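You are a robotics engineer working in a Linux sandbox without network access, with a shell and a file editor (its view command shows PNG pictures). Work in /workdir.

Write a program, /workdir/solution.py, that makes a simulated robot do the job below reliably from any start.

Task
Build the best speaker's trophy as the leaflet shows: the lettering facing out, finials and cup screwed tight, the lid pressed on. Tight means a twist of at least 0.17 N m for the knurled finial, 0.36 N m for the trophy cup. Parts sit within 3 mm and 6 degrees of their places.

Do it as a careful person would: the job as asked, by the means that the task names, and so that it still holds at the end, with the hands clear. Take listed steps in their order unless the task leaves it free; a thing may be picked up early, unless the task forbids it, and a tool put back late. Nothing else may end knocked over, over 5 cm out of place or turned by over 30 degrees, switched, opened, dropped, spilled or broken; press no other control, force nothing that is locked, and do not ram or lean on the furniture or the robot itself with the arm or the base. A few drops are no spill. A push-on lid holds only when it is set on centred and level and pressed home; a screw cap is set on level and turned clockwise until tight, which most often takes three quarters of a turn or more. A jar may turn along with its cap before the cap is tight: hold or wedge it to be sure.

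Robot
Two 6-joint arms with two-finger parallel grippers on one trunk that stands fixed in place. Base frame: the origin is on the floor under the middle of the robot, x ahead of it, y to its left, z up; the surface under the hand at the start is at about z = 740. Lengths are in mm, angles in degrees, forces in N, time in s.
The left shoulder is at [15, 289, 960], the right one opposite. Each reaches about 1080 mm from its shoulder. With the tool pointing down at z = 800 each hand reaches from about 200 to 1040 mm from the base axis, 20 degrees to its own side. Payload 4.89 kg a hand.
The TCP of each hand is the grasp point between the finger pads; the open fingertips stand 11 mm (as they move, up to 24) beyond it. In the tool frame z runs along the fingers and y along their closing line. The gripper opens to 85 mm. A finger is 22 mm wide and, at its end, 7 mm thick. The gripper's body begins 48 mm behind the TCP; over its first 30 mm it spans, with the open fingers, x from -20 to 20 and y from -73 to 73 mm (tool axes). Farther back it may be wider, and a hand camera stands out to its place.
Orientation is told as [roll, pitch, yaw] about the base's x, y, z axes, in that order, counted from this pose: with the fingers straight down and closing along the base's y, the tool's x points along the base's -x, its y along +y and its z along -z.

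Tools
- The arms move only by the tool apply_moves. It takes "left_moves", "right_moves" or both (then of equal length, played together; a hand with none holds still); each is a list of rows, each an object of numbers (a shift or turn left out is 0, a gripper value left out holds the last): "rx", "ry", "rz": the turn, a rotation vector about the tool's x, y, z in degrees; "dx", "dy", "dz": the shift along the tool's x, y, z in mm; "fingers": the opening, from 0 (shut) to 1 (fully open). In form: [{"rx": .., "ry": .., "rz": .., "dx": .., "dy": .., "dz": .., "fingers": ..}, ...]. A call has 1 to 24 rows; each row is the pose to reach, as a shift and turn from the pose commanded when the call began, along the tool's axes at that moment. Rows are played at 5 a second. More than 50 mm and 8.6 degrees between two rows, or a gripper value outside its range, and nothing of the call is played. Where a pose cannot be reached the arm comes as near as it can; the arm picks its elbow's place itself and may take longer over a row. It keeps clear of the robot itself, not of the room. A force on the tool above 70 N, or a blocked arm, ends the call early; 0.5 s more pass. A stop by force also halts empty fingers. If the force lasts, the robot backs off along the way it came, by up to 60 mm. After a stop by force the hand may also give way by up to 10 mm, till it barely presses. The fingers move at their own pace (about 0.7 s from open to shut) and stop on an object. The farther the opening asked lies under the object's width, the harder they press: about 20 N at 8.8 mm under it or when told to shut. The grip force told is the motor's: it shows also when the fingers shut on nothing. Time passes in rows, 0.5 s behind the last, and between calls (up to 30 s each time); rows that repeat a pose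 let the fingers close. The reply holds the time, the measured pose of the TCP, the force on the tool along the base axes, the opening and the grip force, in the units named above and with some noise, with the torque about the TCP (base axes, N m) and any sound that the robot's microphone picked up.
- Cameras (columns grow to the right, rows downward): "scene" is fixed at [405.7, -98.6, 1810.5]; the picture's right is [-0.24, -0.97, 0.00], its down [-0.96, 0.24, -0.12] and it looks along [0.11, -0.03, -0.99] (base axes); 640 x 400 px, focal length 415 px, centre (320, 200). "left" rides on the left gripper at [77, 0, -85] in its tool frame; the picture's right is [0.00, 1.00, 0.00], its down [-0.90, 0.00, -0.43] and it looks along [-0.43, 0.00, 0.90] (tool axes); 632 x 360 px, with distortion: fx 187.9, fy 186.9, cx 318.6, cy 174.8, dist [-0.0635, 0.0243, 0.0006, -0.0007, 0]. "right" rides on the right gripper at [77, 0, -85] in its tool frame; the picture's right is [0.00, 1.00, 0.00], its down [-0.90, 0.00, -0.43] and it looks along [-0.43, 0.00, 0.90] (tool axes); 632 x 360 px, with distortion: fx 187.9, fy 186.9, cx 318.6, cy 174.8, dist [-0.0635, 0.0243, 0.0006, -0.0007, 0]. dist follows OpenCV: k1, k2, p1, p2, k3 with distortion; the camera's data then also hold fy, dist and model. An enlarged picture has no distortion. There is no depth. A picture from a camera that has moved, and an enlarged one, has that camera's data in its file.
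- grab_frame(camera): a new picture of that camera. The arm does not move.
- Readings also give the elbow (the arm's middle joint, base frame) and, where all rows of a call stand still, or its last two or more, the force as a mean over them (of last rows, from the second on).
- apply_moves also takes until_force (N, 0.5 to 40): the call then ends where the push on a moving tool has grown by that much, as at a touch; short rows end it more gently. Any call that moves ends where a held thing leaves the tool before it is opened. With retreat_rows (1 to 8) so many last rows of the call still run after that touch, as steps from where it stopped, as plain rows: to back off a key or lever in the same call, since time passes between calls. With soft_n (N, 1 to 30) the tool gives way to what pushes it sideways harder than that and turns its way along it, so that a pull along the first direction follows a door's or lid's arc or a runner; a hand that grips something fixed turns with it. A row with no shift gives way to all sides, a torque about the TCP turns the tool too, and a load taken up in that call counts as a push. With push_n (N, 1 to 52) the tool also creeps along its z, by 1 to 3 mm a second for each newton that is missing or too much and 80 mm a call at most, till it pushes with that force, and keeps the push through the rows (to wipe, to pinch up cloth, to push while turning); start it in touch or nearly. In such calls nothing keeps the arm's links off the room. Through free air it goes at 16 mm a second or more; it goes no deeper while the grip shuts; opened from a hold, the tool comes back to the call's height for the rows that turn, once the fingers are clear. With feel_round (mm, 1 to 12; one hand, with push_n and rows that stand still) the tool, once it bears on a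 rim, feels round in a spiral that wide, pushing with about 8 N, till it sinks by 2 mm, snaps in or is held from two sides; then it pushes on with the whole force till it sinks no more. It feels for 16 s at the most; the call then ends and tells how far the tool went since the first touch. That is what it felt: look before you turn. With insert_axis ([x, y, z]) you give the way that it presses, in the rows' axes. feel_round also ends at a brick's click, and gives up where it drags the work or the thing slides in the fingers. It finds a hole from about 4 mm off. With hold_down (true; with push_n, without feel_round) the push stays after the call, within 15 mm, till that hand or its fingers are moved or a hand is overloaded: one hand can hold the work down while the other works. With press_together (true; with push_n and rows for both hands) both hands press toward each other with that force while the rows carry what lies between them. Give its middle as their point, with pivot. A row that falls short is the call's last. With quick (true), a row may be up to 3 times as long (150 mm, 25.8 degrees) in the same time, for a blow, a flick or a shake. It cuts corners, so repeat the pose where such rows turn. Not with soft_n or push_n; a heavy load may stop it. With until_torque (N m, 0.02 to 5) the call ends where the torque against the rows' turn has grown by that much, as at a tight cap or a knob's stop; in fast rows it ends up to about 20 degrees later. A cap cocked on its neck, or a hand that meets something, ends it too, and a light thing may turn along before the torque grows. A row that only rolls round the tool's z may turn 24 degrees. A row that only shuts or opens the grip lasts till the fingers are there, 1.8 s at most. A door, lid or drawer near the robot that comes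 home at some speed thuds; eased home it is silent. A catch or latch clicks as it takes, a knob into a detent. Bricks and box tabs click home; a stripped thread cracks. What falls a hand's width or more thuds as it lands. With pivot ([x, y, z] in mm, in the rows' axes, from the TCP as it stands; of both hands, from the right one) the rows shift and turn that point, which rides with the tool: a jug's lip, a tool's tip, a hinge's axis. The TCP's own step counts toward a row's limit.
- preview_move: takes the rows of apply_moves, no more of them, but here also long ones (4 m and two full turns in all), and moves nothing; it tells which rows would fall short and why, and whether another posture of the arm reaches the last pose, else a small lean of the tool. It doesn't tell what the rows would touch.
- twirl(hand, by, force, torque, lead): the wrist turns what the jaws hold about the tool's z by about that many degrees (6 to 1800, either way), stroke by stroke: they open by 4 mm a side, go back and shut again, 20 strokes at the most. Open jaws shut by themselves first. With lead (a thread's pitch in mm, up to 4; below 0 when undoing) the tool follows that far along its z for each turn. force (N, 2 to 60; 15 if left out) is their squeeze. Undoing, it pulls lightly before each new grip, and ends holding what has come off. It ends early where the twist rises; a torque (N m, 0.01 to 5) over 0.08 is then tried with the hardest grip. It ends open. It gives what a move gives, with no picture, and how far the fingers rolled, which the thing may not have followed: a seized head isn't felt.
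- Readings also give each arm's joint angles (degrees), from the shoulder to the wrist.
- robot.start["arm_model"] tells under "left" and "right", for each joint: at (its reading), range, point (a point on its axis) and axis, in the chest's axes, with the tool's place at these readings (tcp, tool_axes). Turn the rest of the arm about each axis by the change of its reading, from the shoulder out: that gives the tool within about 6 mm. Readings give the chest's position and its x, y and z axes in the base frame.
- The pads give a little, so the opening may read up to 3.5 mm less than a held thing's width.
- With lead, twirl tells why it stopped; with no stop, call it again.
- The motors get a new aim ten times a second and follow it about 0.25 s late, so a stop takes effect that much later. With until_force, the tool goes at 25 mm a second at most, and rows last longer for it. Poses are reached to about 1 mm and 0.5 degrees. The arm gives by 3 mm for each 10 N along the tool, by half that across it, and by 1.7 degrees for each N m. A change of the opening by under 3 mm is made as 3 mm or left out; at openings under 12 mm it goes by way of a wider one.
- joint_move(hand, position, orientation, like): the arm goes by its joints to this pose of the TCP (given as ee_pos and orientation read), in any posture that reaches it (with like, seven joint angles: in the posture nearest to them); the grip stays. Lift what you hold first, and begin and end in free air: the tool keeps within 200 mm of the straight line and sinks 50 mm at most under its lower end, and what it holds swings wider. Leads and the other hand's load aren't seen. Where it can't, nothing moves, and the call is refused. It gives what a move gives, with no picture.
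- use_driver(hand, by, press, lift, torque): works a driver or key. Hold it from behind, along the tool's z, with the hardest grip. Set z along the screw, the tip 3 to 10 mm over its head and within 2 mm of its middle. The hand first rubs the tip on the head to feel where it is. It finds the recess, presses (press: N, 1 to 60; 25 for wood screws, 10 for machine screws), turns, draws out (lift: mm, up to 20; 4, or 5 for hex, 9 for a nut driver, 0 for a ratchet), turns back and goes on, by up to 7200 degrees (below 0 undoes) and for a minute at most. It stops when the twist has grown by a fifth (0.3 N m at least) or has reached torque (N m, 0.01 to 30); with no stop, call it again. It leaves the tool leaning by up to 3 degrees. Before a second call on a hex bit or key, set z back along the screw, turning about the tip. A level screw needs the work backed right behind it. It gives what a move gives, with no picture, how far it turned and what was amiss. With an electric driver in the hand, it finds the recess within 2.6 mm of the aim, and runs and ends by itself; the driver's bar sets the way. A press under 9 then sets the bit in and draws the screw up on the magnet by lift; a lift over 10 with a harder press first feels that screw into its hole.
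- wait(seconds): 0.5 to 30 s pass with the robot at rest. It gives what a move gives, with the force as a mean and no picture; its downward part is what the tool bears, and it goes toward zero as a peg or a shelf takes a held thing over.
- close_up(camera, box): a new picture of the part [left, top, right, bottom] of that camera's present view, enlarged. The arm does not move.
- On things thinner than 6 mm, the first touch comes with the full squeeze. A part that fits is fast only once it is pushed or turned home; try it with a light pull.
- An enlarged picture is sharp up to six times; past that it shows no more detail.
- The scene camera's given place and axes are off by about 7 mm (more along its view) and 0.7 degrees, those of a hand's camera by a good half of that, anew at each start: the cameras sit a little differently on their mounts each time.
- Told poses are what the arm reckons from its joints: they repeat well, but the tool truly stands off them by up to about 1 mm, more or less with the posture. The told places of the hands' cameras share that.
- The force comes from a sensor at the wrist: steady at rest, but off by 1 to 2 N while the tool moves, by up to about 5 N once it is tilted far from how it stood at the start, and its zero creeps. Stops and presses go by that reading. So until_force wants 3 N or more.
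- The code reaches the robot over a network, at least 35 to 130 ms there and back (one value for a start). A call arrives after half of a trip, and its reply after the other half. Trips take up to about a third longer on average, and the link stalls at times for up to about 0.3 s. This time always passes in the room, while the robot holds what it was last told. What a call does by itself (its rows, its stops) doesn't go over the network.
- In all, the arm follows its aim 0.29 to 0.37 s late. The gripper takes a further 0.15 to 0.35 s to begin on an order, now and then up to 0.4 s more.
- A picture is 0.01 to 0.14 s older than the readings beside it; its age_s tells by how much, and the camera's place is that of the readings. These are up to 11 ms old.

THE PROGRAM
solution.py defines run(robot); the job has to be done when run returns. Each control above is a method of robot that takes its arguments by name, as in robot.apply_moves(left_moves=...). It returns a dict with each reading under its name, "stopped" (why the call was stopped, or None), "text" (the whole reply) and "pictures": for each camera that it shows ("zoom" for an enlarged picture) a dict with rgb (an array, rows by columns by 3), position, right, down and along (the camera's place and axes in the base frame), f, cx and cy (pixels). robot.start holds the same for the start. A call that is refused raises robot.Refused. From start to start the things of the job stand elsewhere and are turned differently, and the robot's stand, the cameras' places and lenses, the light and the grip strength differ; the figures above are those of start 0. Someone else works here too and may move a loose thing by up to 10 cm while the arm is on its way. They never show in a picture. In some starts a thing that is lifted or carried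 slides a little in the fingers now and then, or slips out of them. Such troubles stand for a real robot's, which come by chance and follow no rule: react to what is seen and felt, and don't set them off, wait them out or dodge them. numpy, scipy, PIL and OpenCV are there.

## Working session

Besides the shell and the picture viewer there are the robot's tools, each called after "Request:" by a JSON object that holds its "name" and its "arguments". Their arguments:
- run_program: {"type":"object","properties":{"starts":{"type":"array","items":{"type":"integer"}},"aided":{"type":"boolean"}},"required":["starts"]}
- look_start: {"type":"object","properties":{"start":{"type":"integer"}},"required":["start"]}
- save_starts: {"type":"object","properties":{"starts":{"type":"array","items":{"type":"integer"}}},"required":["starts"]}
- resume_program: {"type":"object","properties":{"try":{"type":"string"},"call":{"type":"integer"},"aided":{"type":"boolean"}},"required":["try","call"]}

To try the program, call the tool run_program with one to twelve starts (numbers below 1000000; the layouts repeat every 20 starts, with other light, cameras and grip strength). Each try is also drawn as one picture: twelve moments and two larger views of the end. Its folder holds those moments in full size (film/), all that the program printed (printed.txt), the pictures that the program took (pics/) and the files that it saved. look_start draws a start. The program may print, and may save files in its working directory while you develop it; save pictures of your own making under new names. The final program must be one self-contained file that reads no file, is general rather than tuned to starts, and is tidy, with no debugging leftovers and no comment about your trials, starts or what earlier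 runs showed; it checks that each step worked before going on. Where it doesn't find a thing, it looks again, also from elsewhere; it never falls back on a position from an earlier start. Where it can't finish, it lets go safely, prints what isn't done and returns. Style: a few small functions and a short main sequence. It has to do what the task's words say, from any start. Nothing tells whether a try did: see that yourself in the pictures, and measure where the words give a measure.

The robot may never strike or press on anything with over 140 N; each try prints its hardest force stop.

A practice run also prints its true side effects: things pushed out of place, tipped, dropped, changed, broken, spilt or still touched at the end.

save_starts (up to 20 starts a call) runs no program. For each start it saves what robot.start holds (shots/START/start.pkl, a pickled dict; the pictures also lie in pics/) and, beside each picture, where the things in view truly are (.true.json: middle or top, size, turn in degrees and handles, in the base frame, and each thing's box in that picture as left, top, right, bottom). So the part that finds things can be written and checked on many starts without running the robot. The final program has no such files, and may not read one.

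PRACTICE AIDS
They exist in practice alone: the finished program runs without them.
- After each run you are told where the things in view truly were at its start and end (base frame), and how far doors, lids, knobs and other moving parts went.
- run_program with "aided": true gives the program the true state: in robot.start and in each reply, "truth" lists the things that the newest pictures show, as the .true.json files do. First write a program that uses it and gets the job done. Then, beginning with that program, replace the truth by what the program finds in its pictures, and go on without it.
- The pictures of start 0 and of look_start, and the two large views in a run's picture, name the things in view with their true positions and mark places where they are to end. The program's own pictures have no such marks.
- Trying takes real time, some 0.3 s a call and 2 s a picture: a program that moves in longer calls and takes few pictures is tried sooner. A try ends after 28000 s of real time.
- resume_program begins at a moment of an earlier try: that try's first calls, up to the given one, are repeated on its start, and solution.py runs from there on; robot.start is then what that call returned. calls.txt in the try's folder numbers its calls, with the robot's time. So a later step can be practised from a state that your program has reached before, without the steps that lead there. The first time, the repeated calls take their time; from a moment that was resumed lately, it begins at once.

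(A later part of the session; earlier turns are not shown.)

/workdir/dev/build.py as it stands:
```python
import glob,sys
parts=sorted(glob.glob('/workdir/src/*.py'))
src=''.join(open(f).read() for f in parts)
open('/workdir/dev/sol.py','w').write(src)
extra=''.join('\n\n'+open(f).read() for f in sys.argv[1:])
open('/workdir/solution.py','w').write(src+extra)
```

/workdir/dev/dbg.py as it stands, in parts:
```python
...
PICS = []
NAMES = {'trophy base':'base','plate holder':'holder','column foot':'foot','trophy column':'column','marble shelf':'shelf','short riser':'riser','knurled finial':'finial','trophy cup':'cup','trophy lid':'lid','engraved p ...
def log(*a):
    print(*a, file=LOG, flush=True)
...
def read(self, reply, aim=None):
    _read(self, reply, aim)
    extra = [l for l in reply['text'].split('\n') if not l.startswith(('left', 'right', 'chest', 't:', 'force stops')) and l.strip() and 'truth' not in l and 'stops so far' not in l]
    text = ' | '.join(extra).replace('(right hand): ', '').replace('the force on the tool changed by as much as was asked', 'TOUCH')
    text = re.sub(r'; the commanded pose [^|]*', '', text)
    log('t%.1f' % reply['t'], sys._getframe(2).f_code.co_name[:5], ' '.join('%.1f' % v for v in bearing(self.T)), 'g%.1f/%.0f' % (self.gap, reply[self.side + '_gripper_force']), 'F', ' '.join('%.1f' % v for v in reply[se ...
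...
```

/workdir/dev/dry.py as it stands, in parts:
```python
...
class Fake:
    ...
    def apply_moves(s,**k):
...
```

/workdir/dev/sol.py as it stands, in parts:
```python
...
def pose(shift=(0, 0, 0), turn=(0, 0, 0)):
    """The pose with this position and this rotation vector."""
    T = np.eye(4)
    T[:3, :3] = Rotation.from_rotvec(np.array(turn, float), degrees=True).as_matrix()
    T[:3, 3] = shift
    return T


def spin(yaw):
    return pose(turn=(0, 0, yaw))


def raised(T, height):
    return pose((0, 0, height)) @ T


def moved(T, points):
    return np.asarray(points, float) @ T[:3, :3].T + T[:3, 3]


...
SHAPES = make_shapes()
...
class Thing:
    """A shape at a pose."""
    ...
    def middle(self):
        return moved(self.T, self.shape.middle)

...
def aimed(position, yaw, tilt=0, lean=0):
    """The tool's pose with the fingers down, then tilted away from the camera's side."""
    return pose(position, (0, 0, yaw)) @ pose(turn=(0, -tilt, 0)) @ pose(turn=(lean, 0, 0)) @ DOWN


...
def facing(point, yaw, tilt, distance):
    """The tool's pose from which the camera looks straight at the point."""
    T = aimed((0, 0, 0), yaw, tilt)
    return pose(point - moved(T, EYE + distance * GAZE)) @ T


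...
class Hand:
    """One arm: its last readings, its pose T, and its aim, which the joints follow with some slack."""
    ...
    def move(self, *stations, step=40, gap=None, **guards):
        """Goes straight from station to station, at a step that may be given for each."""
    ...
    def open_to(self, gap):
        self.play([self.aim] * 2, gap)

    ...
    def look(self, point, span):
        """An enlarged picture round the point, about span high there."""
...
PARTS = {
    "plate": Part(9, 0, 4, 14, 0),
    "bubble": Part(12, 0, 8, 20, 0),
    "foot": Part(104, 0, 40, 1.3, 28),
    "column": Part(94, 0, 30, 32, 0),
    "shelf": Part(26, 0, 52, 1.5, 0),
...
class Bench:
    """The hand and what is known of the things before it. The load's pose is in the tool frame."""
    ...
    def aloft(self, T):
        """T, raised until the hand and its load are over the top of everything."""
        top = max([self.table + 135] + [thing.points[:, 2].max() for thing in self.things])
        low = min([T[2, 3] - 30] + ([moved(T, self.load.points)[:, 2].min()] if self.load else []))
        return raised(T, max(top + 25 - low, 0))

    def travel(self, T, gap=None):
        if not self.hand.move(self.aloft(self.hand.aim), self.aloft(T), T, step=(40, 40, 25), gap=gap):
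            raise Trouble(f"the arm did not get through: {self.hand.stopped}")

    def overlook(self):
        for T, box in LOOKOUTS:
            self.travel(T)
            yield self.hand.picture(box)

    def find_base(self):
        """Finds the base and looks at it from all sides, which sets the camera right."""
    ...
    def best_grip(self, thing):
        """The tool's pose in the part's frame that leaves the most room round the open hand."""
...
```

View /workdir/tmp/m.png

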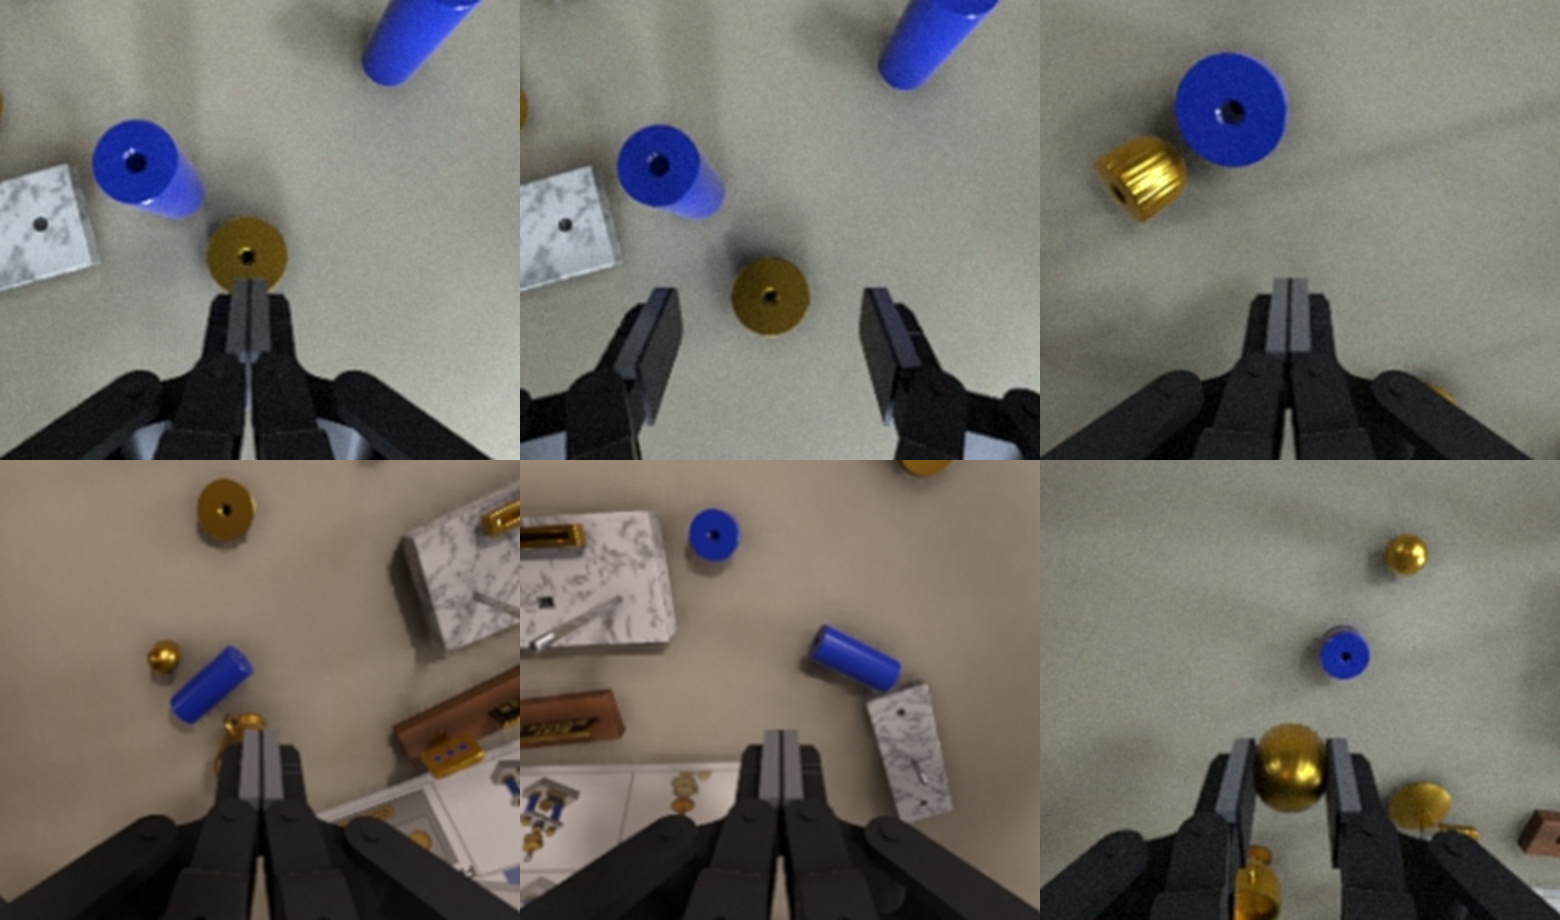

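```bash
cd /workdir && cat > dev/x6.py <<'E'
def run(robot):
    hand = Hand(robot, 'right'); b = Bench(hand); left = Hand(robot, 'left')
    rng = np.random.default_rng(int(abs(hand.T[0, 3] * 1000 + left.T[1, 3] * 77777)) % 2 ** 31)
    left.move(aimed((380, 470, 1100), 0))
    def truth():
        return [t for t in robot.grab_frame(camera='scene')['truth'] if t['name'] in NAMES]
    def things(tr): return [Thing(NAMES[t['name']], pose(t['centre'][:2] + [t['foot_top_z'][0]], (0, 0, t['yaw']))) for t in tr]
    hand.move(aimed((400, -520, 1150), 0))
    all_ = things(truth())
    b.find_base()
    b.things = all_; b.trophy = [t for t in b.things if t.name == 'base'][0]
    names = ('plate', 'column', 'finial', 'riser', 'cup') if rng.random() < 0.5 else ('bubble', 'foot', 'finial', 'shelf', 'lid')
    todo = [t for n in names for t in [t for t in b.things if t.name == n and norm(t.middle[:2] - (60, -420)) < 850][:2 if n == 'finial' else 1]]
    for th in todo:
        part = PARTS[th.name]
        try:
            grip = b.best_grip(th); T = th.T @ grip
            b.travel(raised(T, 40), part.width + 22)
            hand.move(T, step=12, until_force=10); hand.open_to(0)
            A = b.aloft(hand.aim); A = raised(A, -30 * rng.random())
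            way = b.trophy.middle - th.middle; way[2] = 0; way = way / norm(way)
            if norm((b.trophy.middle - th.middle)[:2]) < 260: way = moved(spin(rng.choice([90, -90])), way)
            tilt = rng.uniform(-25, 10) if th.name != 'foot' else rng.uniform(0, 25)
            A = A @ pose(turn=(0, -tilt, 0))
            hand.move(A, step=35)
            rows = [dict(zip(('dx', 'dy', 'dz'), (A[:3, :3].T @ way * 18 * k).round(2).tolist())) for k in range(1, 6)]
            rows[0]['fingers'] = (part.width + 8) / 85
            hand.read(robot.apply_moves(right_moves=rows))
        except Exception as e:
            log('ERR', th.name, repr(e))
    robot.wait(seconds=3)
    log('SURVEY', len(PICS))
    list(b.overlook())
    seen = {}
    for p in PICS[-5:]:
        for t in p['truth']:
            if t['name'] in NAMES and (t['tilt'] > 3 or NAMES[t['name']] in names): seen[t['name'], t['centre'][0] // 25, t['centre'][1] // 25] = t
    for t in seen.values():
        log('REST', NAMES[t['name']], t['centre'], t['tilt'], t['yaw'], t['foot_top_z'])
    for t in seen.values():
        if t['tilt'] > 3 and t['centre'][2] > 700:
            try:
                log('CLOSE', len(PICS), NAMES[t['name']])
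                for yaw in (-40, 50):
                    b.travel(b.aloft(facing(np.array(t['centre']), yaw, 0, 280))); hand.look(np.array(t['centre']), 2 * SHAPES[NAMES[t['name']]].radius + 50)
            except Exception as e:
                log('ERR', repr(e))
E
python dev/build.py dev/dbg.py dev/x6.py
```

```text
(no output)
```

Request:
{"name": "run_program", "arguments": {"starts": [50,51,53,54,55,57,58,59,61,62,63,65], "aided": true}}

```text
start 50: the program ran to its end; ended at 167 s after 79 calls; force stops 0; side effects: none; picture: runs/014_start50/film.png
truly, at the start (base frame, mm): trophy base middle [404.0, -107.0, 806.0], turned -69.0 degrees; engraved plate middle [650.0, -187.0, 761.0], turned -99.0 degrees; speech bubble middle [637.0, -268.0, 771.0], turned -99.0 degrees; column foot middle [615.0, -52.0, 745.0], turned -84.0 degrees; trophy column middle [455.0, 109.0, 774.0], turned 81.0 degrees; column foot middle [640.0, 133.0, 745.0], turned -147.0 degrees; trophy column middle [620.0, 225.0, 774.0], turned -99.0 degrees; marble shelf middle [659.0, 52.0, 762.0], turned 180.0 degrees; short riser middle [530.0, -154.0, 751.0], turned -9.0 degrees; knurled finial middle [540.0, -377.0, 753.0], turned 163.0 degrees; knurled finial middle [547.0, -36.0, 753.0], turned 179.0 degrees; trophy cup middle [645.0, -398.0, 769.0], turned -80.0 degrees; trophy lid middle [510.0, -266.0, 769.0], turned -53.0 degrees; plate holder middle [645.0, -219.0, 748.0], turned -99.0 degrees; leaflet middle [867.0, -135.0, 873.0], turned -94.0 degrees
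truly, at the end (base frame, mm): trophy base middle [404.0, -107.0, 806.0], turned -69.0 degrees; engraved plate middle [575.0, -114.0, 742.0], turned 107.0 degrees; speech bubble middle [637.0, -272.0, 771.0], turned -99.0 degrees; column foot middle [615.0, -52.0, 745.0], turned -84.0 degrees; trophy column middle [605.0, 99.0, 755.0], turned 79.0 degrees; column foot middle [641.0, 137.0, 745.0], turned -142.0 degrees; trophy column middle [620.0, 225.0, 774.0], turned -99.0 degrees; marble shelf middle [659.0, 52.0, 762.0], turned 180.0 degrees; short riser middle [576.0, -110.0, 755.0], turned -109.0 degrees; knurled finial middle [517.0, -350.0, 753.0], turned 174.0 degrees; knurled finial middle [210.0, 227.0, 753.0], turned -50.0 degrees; trophy cup middle [634.0, -399.0, 763.0], turned -68.0 degrees; trophy lid middle [510.0, -266.0, 769.0], turned -53.0 degrees; plate holder middle [645.0, -219.0, 748.0], turned -99.0 degrees; leaflet middle [867.0, -135.0, 873.0], turned -94.0 degrees

start 51: the program ran to its end; ended at 136 s after 59 calls; force stops 0; side effects: none; picture: runs/014_start51/film.png
truly, at the start (base frame, mm): trophy base middle [593.0, -142.0, 806.0], turned -91.0 degrees; engraved plate middle [688.0, -61.0, 761.0], turned -85.0 degrees; speech bubble middle [695.0, -143.0, 771.0], turned -85.0 degrees; column foot middle [547.0, 33.0, 745.0], turned 14.0 degrees; trophy column middle [584.0, 184.0, 774.0], turned -1.0 degrees; column foot middle [576.0, 115.0, 745.0], turned 161.0 degrees; trophy column middle [728.0, 108.0, 774.0], turned 12.0 degrees; marble shelf middle [375.0, 28.0, 762.0], turned -108.0 degrees; short riser middle [483.0, -289.0, 751.0], turned 76.0 degrees; knurled finial middle [481.0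, -203.0, 753.0], turned 111.0 degrees; knurled finial middle [429.0, -309.0, 753.0], turned -5.0 degrees; trophy cup middle [573.0, -301.0, 769.0], turned 3.0 degrees; trophy lid middle [393.0, -235.0, 769.0], turned 80.0 degrees; plate holder middle [691.0, -93.0, 748.0], turned -85.0 degrees; leaflet middle [839.0, -136.0, 873.0], turned -90.0 degrees
truly, at the end (base frame, mm):

start 53: the program ran to its end; ended at 166 s after 72 calls; force stops 0; side effects: none; picture: runs/014_start53/film.png
truly, at the start (base frame, mm): trophy base middle [562.0, -127.0, 806.0], turned 90.0 degrees; engraved plate middle [697.0, -82.0, 761.0], turned -86.0 degrees; speech bubble middle [703.0, -163.0, 771.0], turned -86.0 degrees; column foot middle [521.0, -262.0, 745.0], turned -93.0 degrees; trophy column middle [415.0, -114.0, 774.0], turned 161.0 degrees; column foot middle [543.0, 98.0, 745.0], turned -151.0 degrees; trophy column middle [498.0, 200.0, 774.0], turned 148.0 degrees; marble shelf middle [702.0, 97.0, 762.0], turned -106.0 degrees; short riser middle [504.0, -373.0, 751.0], turned -135.0 degrees; knurled finial middle [470.0, -274.0, 753.0], turned 176.0 degrees; knurled finial middle [473.0, -89.0, 753.0], turned -73.0 degrees; trophy cup middle [597.0, -393.0, 769.0], turned -159.0 degrees; trophy lid middle [667.0, -300.0, 769.0], turned 155.0 degrees; plate holder middle [699.0, -113.0, 748.0], turned -86.0 degrees; leaflet middle [871.0, -110.0, 873.0], turned -93.0 degrees
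truly, at the end (base frame, mm): trophy base middle [562.0, -127.0, 806.0], turned 90.0 degrees; engraved plate middle [697.0, -82.0, 761.0], turned -86.0 degrees; speech bubble middle [741.0, -167.0, 754.0], turned 81.0 degrees; column foot middle [560.0, -284.0, 745.0], turned -92.0 degrees; trophy column middle [415.0, -114.0, 774.0], turned 161.0 degrees; column foot middle [543.0, 98.0, 745.0], turned -151.0 degrees; trophy column middle [498.0, 200.0, 774.0], turned 148.0 degrees; marble shelf middle [682.0, 58.0, 762.0], turned -98.0 degrees; short riser middle [504.0, -373.0, 751.0], turned -135.0 degrees; knurled finial middle [445.0, -288.0, 753.0], turned 30.0 degrees; knurled finial middle [504.0, -106.0, 752.0], turned 141.0 degrees; trophy cup middle [597.0, -393.0, 769.0], turned -159.0 degrees; trophy lid middle [682.0, -253.0, 769.0], turned 153.0 degrees; plate holder middle [699.0, -113.0, 748.0], turned -86.0 degrees; leaflet middle [871.0, -110.0, 873.0], turned -93.0 degrees

start 54: the program ran to its end; ended at 144 s after 65 calls; force stops 0; side effects: none; picture: runs/014_start54/film.png
truly, at the start (base frame, mm): trophy base middle [499.0, -74.0, 806.0], turned -37.0 degrees; engraved plate middle [646.0, -77.0, 761.0], turned -95.0 degrees; speech bubble middle [639.0, -159.0, 771.0], turned -95.0 degrees; column foot middle [564.0, 67.0, 745.0], turned 17.0 degrees; trophy column middle [601.0, 208.0, 774.0], turned 149.0 degrees; column foot middle [421.0, 144.0, 745.0], turned -131.0 degrees; trophy column middle [348.0, -3.0, 774.0], turned 95.0 degrees; marble shelf middle [691.0, 92.0, 762.0], turned 89.0 degrees; short riser middle [468.0, -216.0, 751.0], turned 164.0 degrees; knurled finial middle [723.0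, -311.0, 753.0], turned -123.0 degrees; knurled finial middle [607.0, -226.0, 753.0], turned -73.0 degrees; trophy cup middle [424.0, -343.0, 769.0], turned -60.0 degrees; trophy lid middle [617.0, -328.0, 769.0], turned 2.0 degrees; plate holder middle [643.0, -109.0, 748.0], turned -95.0 degrees; leaflet middle [858.0, -24.0, 873.0], turned -87.0 degrees
truly, at the end (base frame, mm): trophy base middle [499.0, -74.0, 806.0], turned -37.0 degrees; engraved plate middle [646.0, -77.0, 761.0], turned -95.0 degrees; speech bubble middle [594.0, -170.0, 753.0], turned -101.0 degrees; column foot middle [521.0, 86.0, 745.0], turned 19.0 degrees; trophy column middle [601.0, 208.0, 774.0], turned 149.0 degrees; column foot middle [421.0, 144.0, 745.0], turned -131.0 degrees; trophy column middle [348.0, -3.0, 774.0], turned 95.0 degrees; marble shelf middle [699.0, 71.0, 762.0], turned 97.0 degrees; short riser middle [468.0, -216.0, 751.0], turned 164.0 degrees; knurled finial middle [693.0, -293.0, 753.0], turned -125.0 degrees; knurled finial middle [253.0, -299.0, 753.0], turned -157.0 degrees; trophy cup middle [421.0, -344.0, 769.0], turned -42.0 degrees; trophy lid middle [581.0, -388.0, 769.0], turned 3.0 degrees

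start 55: the program ran to its end; ended at 157 s after 71 calls; force stops 0; side effects: none; picture: runs/014_start55/film.png
truly, at the start (base frame, mm): trophy base middle [567.0, -93.0, 806.0], turned -93.0 degrees; engraved plate middle [711.0, -43.0, 761.0], turned -81.0 degrees; speech bubble middle [723.0, -124.0, 771.0], turned -81.0 degrees; column foot middle [402.0, -149.0, 745.0], turned 173.0 degrees; trophy column middle [521.0, -247.0, 774.0], turned -138.0 degrees; column foot middle [466.0, -1.0, 745.0], turned 109.0 degrees; trophy column middle [399.0, 149.0, 774.0], turned 78.0 degrees; marble shelf middle [697.0, 114.0, 762.0], turned -97.0 degrees; short riser middle [366.0, -349.0, 751.0], turned -173.0 degrees; knurled finial middle [439.0, -320.0, 753.0], turned -129.0 degrees; knurled finial middle [687.0, -224.0, 753.0], turned -154.0 degrees; trophy cup middle [607.0, -294.0, 769.0], turned 56.0 degrees; trophy lid middle [622.0, -428.0, 769.0], turned -65.0 degrees; plate holder middle [716.0, -74.0, 748.0], turned -81.0 degrees; leaflet middle [872.0, -107.0, 873.0], turned -90.0 degrees
truly, at the end (base frame, mm): trophy base middle [567.0, -93.0, 806.0], turned -93.0 degrees; engraved plate middle [695.0, 39.0, 754.0], turned 98.0 degrees; speech bubble middle [723.0, -124.0, 771.0], turned -81.0 degrees; column foot middle [402.0, -149.0, 745.0], turned 173.0 degrees; trophy column middle [462.0, -244.0, 755.0], turned -97.0 degrees; column foot middle [466.0, -1.0, 745.0], turned 109.0 degrees; trophy column middle [399.0, 149.0, 774.0], turned 78.0 degrees; marble shelf middle [697.0, 114.0, 762.0], turned -97.0 degrees; short riser middle [376.0, -367.0, 751.0], turned -153.0 degrees; knurled finial middle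 [352.0, -347.0, 753.0], turned -123.0 degrees; knurled finial middle [641.0, -180.0, 753.0], turned -149.0 degrees; trophy cup middle [720.0, -275.0, 769.0], turned 156.0 degrees; trophy lid middle [622.0, -428.0, 769.0], turned -65.0 degrees; leaflet middle [872.0, -107.0, 873.0], turned -90.0 degrees; plate holder middle [716.0, -74.0, 748.0], turned -81.0 degrees

start 57: the program ran to its end; ended at 154 s after 71 calls; force stops 0; side effects: none; picture: runs/014_start57/film.png
truly, at the start (base frame, mm): trophy base middle [599.0, -142.0, 806.0], turned -97.0 degrees; engraved plate middle [698.0, -54.0, 761.0], turned -84.0 degrees; speech bubble middle [707.0, -135.0, 771.0], turned -84.0 degrees; column foot middle [679.0, 35.0, 745.0], turned 94.0 degrees; trophy column middle [466.0, -227.0, 774.0], turned -159.0 degrees; column foot middle [454.0, 35.0, 745.0], turned 22.0 degrees; trophy column middle [611.0, 15.0, 774.0], turned -20.0 degrees; marble shelf middle [802.0, 123.0, 762.0], turned -178.0 degrees; short riser middle [721.0, -295.0, 751.0], turned 82.0 degrees; knurled finial middle [453.0, -101.0, 753.0], turned -125.0 degrees; knurled finial middle [667.0, -391.0, 753.0], turned -150.0 degrees; trophy cup middle [528.0, -314.0, 769.0], turned -151.0 degrees; trophy lid middle [511.0, -438.0, 769.0], turned -44.0 degrees; plate holder middle [701.0, -86.0, 748.0], turned -84.0 degrees; leaflet middle [881.0, -197.0, 873.0], turned -88.0 degrees
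truly, at the end (base frame, mm): trophy base middle [599.0, -142.0, 806.0], turned -97.0 degrees; engraved plate middle [710.0, 85.0, 742.0], turned 97.0 degrees; speech bubble middle [707.0, -135.0, 771.0], turned -84.0 degrees; column foot middle [679.0, 35.0, 745.0], turned 94.0 degrees; trophy column middle [401.0, -241.0, 774.0], turned -161.0 degrees; column foot middle [454.0, 35.0, 745.0], turned 22.0 degrees; trophy column middle [611.0, 15.0, 774.0], turned -20.0 degrees; marble shelf middle [802.0, 123.0, 762.0], turned -178.0 degrees; short riser middle [767.0, -293.0, 751.0], turned 157.0 degrees; knurled finial middle [306.0, -81.0, 753.0], turned -98.0 degrees; knurled finial middle [703.0, -436.0, 753.0], turned -151.0 degrees; trophy cup middle [757.0, -402.0, 763.0], turned -146.0 degrees; trophy lid middle [511.0, -438.0, 769.0], turned -44.0 degrees; leaflet middle [883.0, -196.0, 873.0], turned -87.0 degrees; plate holder middle [701.0, -86.0, 748.0], turned -84.0 degrees

start 58: the program ran to its end; ended at 121 s after 57 calls; force stops 0; side effects: none; picture: runs/014_start58/film.png
truly, at the start (base frame, mm): trophy base middle [547.0, -118.0, 806.0], turned 119.0 degrees; engraved plate middle [726.0, -34.0, 761.0], turned -95.0 degrees; speech bubble middle [719.0, -116.0, 771.0], turned -95.0 degrees; column foot middle [650.0, 103.0, 745.0], turned 92.0 degrees; trophy column middle [423.0, -131.0, 774.0], turned -115.0 degrees; column foot middle [496.0, 116.0, 745.0], turned -138.0 degrees; trophy column middle [394.0, 150.0, 774.0], turned 102.0 degrees; marble shelf middle [643.0, 216.0, 762.0], turned 5.0 degrees; short riser middle [669.0, -258.0, 751.0], turned -12.0 degrees; knurled finial middle [459.0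, 47.0, 753.0], turned 103.0 degrees; knurled finial middle [319.0, -344.0, 753.0], turned -18.0 degrees; trophy cup middle [578.0, -352.0, 769.0], turned -108.0 degrees; trophy lid middle [665.0, -367.0, 769.0], turned -180.0 degrees; leaflet middle [870.0, -95.0, 873.0], turned -91.0 degrees; plate holder middle [723.0, -66.0, 748.0], turned -95.0 degrees
truly, at the end (base frame, mm): trophy base middle [547.0, -118.0, 806.0], turned 119.0 degrees; engraved plate middle [726.0, -34.0, 761.0], turned -95.0 degrees; speech bubble middle [650.0, -201.0, 744.0], turned 71.0 degrees; column foot middle [697.0, 76.0, 745.0], turned 57.0 degrees; trophy column middle [423.0, -131.0, 774.0], turned -115.0 degrees; column foot middle [496.0, 116.0, 745.0], turned -138.0 degrees; trophy column middle [394.0, 150.0, 774.0], turned 102.0 degrees; marble shelf middle [643.0, 216.0, 762.0], turned 5.0 degrees; short riser middle [668.0, -260.0, 751.0], turned -11.0 degrees; knurled finial middle [357.0, 37.0, 753.0], turned 107.0 degrees; knurled finial middle [215.0, -336.0, 753.0], turned -19.0 degrees; trophy cup middle [578.0, -352.0, 769.0], turned -108.0 degrees; trophy lid middle [708.0, -347.0, 769.0], turned 173.0 degrees; plate holder middle [723.0, -66.0, 748.0], turned -95.0 degrees; leaflet middle [870.0, -95.0, 873.0], turned -91.0 degrees

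start 59: the program ran to its end; ended at 125 s after 57 calls; force stops 0; side effects: none; picture: runs/014_start59/film.png
truly, at the start (base frame, mm): trophy base middle [447.0, -74.0, 806.0], turned 62.0 degrees; engraved plate middle [688.0, -132.0, 761.0], turned -91.0 degrees; speech bubble middle [686.0, -214.0, 771.0], turned -91.0 degrees; column foot middle [531.0, 88.0, 745.0], turned -34.0 degrees; trophy column middle [620.0, -254.0, 774.0], turned 14.0 degrees; column foot middle [403.0, 208.0, 745.0], turned -164.0 degrees; trophy column middle [569.0, -92.0, 774.0], turned -37.0 degrees; marble shelf middle [643.0, 222.0, 762.0], turned -79.0 degrees; short riser middle [288.0, -276.0, 751.0], turned 131.0 degrees; knurled finial middle [565.0, -441.0, 753.0], turned 68.0 degrees; knurled finial middle [572.0, -181.0, 753.0], turned 72.0 degrees; trophy cup middle [522.0, -322.0, 769.0], turned -171.0 degrees; trophy lid middle [652.0, -389.0, 769.0], turned -5.0 degrees; leaflet middle [852.0, -79.0, 873.0], turned -85.0 degrees; plate holder middle [687.0, -164.0, 748.0], turned -91.0 degrees
truly, at the end (base frame, mm): trophy base middle [447.0, -74.0, 806.0], turned 62.0 degrees; engraved plate middle [688.0, -132.0, 761.0], turned -91.0 degrees; speech bubble middle [629.0, -212.0, 744.0], turned -86.0 degrees; column foot middle [523.0, 95.0, 745.0], turned -33.0 degrees; trophy column middle [620.0, -254.0, 774.0], turned 14.0 degrees; column foot middle [403.0, 208.0, 745.0], turned -164.0 degrees; trophy column middle [569.0, -92.0, 774.0], turned -37.0 degrees; marble shelf middle [643.0, 222.0, 762.0], turned -79.0 degrees; short riser middle [288.0, -276.0, 751.0], turned 131.0 degrees; knurled finial middle [387.0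, -385.0, 753.0], turned 51.0 degrees; knurled finial middle [485.0, -131.0, 753.0], turned 81.0 degrees; trophy cup middle [522.0, -322.0, 769.0], turned -171.0 degrees; trophy lid middle [668.0, -477.0, 769.0], turned -3.0 degrees; plate holder middle [688.0, -164.0, 748.0], turned -91.0 degrees; leaflet middle [852.0, -79.0, 873.0], turned -85.0 degrees

start 61: the program ran to its end; ended at 163 s after 71 calls; force stops 0; side effects: none; picture: runs/014_start61/film.png
truly, at the start (base frame, mm): trophy base middle [555.0, -111.0, 806.0], turned 117.0 degrees; engraved plate middle [677.0, -71.0, 761.0], turned -85.0 degrees; speech bubble middle [684.0, -152.0, 771.0], turned -85.0 degrees; column foot middle [467.0, 105.0, 745.0], turned -85.0 degrees; trophy column middle [422.0, 2.0, 774.0], turned 146.0 degrees; column foot middle [568.0, 73.0, 745.0], turned -77.0 degrees; trophy column middle [430.0, -229.0, 774.0], turned -8.0 degrees; marble shelf middle [722.0, 74.0, 762.0], turned -92.0 degrees; short riser middle [595.0, -325.0, 751.0], turned 54.0 degrees; knurled finial middle [540.0, -382.0, 753.0], turned -16.0 degrees; knurled finial middle [702.0, -242.0, 753.0], turned 84.0 degrees; trophy cup middle [356.0, -151.0, 769.0], turned 160.0 degrees; trophy lid middle [664.0, -307.0, 769.0], turned -176.0 degrees; plate holder middle [680.0, -102.0, 748.0], turned -85.0 degrees; leaflet middle [875.0, -77.0, 873.0], turned -92.0 degrees
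truly, at the end (base frame, mm): trophy base middle [555.0, -111.0, 806.0], turned 117.0 degrees; engraved plate middle [677.0, -71.0, 761.0], turned -85.0 degrees; speech bubble middle [780.0, -94.0, 760.0], turned -164.0 degrees; column foot middle [441.0, 98.0, 745.0], turned -109.0 degrees; trophy column middle [422.0, 2.0, 774.0], turned 146.0 degrees; column foot middle [568.0, 73.0, 745.0], turned -77.0 degrees; trophy column middle [430.0, -229.0, 774.0], turned -8.0 degrees; marble shelf middle [739.0, 52.0, 762.0], turned -99.0 degrees; short riser middle [588.0, -333.0, 751.0], turned 58.0 degrees; knurled finial middle [352.0, -366.0, 753.0], turned 21.0 degrees; knurled finial middle [603.0, -301.0, 753.0], turned 18.0 degrees; trophy cup middle [356.0, -151.0, 769.0], turned 160.0 degrees; trophy lid middle [743.0, -265.0, 769.0], turned -132.0 degrees; plate holder middle [680.0, -102.0, 748.0], turned -85.0 degrees; leaflet middle [875.0, -77.0, 873.0], turned -92.0 degrees

start 62: the program ran to its end; ended at 175 s after 79 calls; force stops 0; side effects: tr nut1 on the floor; picture: runs/014_start62/film.png
truly, at the start (base frame, mm): trophy base middle [457.0, -81.0, 806.0], turned -3.0 degrees; engraved plate middle [647.0, -78.0, 761.0], turned -87.0 degrees; speech bubble middle [651.0, -160.0, 771.0], turned -87.0 degrees; column foot middle [434.0, -173.0, 745.0], turned -15.0 degrees; trophy column middle [337.0, 59.0, 774.0], turned -169.0 degrees; column foot middle [582.0, -236.0, 745.0], turned 8.0 degrees; trophy column middle [502.0, 21.0, 774.0], turned 163.0 degrees; marble shelf middle [653.0, 43.0, 762.0], turned 11.0 degrees; short riser middle [468.0, -270.0, 751.0], turned 169.0 degrees; knurled finial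 middle [641.0, -236.0, 753.0], turned 133.0 degrees; knurled finial middle [354.0, -227.0, 753.0], turned -177.0 degrees; trophy cup middle [569.0, -319.0, 769.0], turned -159.0 degrees; trophy lid middle [612.0, -418.0, 769.0], turned -135.0 degrees; plate holder middle [648.0, -110.0, 748.0], turned -87.0 degrees; leaflet middle [863.0, -83.0, 873.0], turned -95.0 degrees
truly, at the end (base frame, mm): trophy base middle [457.0, -81.0, 806.0], turned -3.0 degrees; engraved plate middle [627.0, -93.0, 758.0], turned -92.0 degrees; speech bubble middle [651.0, -159.0, 771.0], turned -87.0 degrees; column foot middle [434.0, -173.0, 745.0], turned -15.0 degrees; trophy column middle [244.0, 76.0, 755.0], turned -104.0 degrees; column foot middle [614.0, -208.0, 745.0], turned -9.0 degrees; trophy column middle [502.0, 21.0, 774.0], turned 163.0 degrees; marble shelf middle [653.0, 43.0, 762.0], turned 11.0 degrees; short riser middle [501.0, -286.0, 751.0], turned 40.0 degrees; knurled finial middle [584.0, -516.0, 753.0], turned 108.0 degrees; knurled finial middle [633.0, -263.0, 12.0], turned 85.0 degrees; trophy cup middle [554.0, -238.0, 763.0], turned 155.0 degrees; trophy lid middle [612.0, -418.0, 769.0], turned -135.0 degrees; plate holder middle [648.0, -109.0, 748.0], turned -87.0 degrees; leaflet middle [863.0, -83.0, 873.0], turned -95.0 degrees

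start 63: the program ran to its end; ended at 126 s after 58 calls; force stops 0; side effects: none; picture: runs/014_start63/film.png
truly, at the start (base frame, mm): trophy base middle [569.0, -177.0, 806.0], turned 85.0 degrees; engraved plate middle [689.0, -124.0, 761.0], turned -93.0 degrees; speech bubble middle [685.0, -206.0, 771.0], turned -93.0 degrees; column foot middle [625.0, 180.0, 745.0], turned 143.0 degrees; trophy column middle [698.0, -25.0, 774.0], turned -24.0 degrees; column foot middle [529.0, 56.0, 745.0], turned 108.0 degrees; trophy column middle [636.0, 86.0, 774.0], turned -48.0 degrees; marble shelf middle [351.0, -18.0, 762.0], turned -98.0 degrees; short riser middle [466.0, -239.0, 751.0], turned -1.0 degrees; knurled finial middle [404.0, -307.0, 753.0], turned -61.0 degrees; knurled finial middle [431.0, 42.0, 753.0], turned 101.0 degrees; trophy cup middle [618.0, -330.0, 769.0], turned 162.0 degrees; trophy lid middle [334.0, -269.0, 769.0], turned -82.0 degrees; plate holder middle [688.0, -156.0, 748.0], turned -93.0 degrees; leaflet middle [872.0, -107.0, 873.0], turned -90.0 degrees
truly, at the end (base frame, mm): trophy base middle [569.0, -177.0, 806.0], turned 85.0 degrees; engraved plate middle [689.0, -124.0, 761.0], turned -93.0 degrees; speech bubble middle [624.0, -36.0, 758.0], turned -69.0 degrees; column foot middle [625.0, 180.0, 745.0], turned 143.0 degrees; trophy column middle [698.0, -25.0, 774.0], turned -24.0 degrees; column foot middle [529.0, 56.0, 745.0], turned 108.0 degrees; trophy column middle [636.0, 86.0, 774.0], turned -48.0 degrees; marble shelf middle [368.0, -35.0, 762.0], turned -97.0 degrees; short riser middle [466.0, -239.0, 751.0], turned -1.0 degrees; knurled finial middle [390.0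, -275.0, 753.0], turned -64.0 degrees; knurled finial middle [193.0, 86.0, 58.0], turned -39.0 degrees; trophy cup middle [618.0, -330.0, 769.0], turned 162.0 degrees; trophy lid middle [264.0, -265.0, 769.0], turned -80.0 degrees; plate holder middle [687.0, -156.0, 748.0], turned -93.0 degrees; leaflet middle [872.0, -107.0, 873.0], turned -90.0 degrees

start 65: the program ran to its end; ended at 178 s after 82 calls; force stops 0; side effects: none; picture: runs/014_start65/film.png
truly, at the start (base frame, mm): trophy base middle [515.0, -180.0, 806.0], turned -162.0 degrees; engraved plate middle [685.0, -214.0, 761.0], turned -74.0 degrees; speech bubble middle [708.0, -293.0, 771.0], turned -74.0 degrees; column foot middle [470.0, -340.0, 745.0], turned -85.0 degrees; trophy column middle [413.0, -37.0, 774.0], turned 27.0 degrees; column foot middle [637.0, 21.0, 745.0], turned 82.0 degrees; trophy column middle [441.0, 74.0, 774.0], turned -83.0 degrees; marble shelf middle [708.0, -35.0, 762.0], turned -89.0 degrees; short riser middle [414.0, -421.0, 751.0], turned -31.0 degrees; knurled finial middle [618.0, -289.0, 753.0], turned 5.0 degrees; knurled finial middle [328.0, -388.0, 753.0], turned 155.0 degrees; trophy cup middle [556.0, -427.0, 769.0], turned 126.0 degrees; trophy lid middle [665.0, -473.0, 769.0], turned 50.0 degrees; plate holder middle [694.0, -245.0, 748.0], turned -74.0 degrees
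truly, at the end (base frame, mm): trophy base middle [515.0, -180.0, 806.0], turned -162.0 degrees; engraved plate middle [731.0, -199.0, 751.0], turned -155.0 degrees; speech bubble middle [712.0, -295.0, 772.0], turned -75.0 degrees; column foot middle [490.0, -318.0, 745.0], turned -91.0 degrees; trophy column middle [281.0, -85.0, 755.0], turned 106.0 degrees; column foot middle [637.0, 21.0, 745.0], turned 82.0 degrees; trophy column middle [441.0, 74.0, 774.0], turned -83.0 degrees; marble shelf middle [708.0, -35.0, 762.0], turned -89.0 degrees; short riser middle [394.0, -394.0, 751.0], turned -135.0 degrees; knurled finial middle [771.0, -210.0, 753.0], turned -165.0 degrees; knurled finial middle [328.0, -388.0, 753.0], turned 155.0 degrees; trophy cup middle [420.0, -330.0, 763.0], turned 28.0 degrees; trophy lid middle [665.0, -473.0, 769.0], turned 50.0 degrees; plate holder middle [694.0, -245.0, 748.0], turned -74.0 degrees; lamp reflector middle [513.0, 663.0, 748.0], turned -180.0 degrees
```

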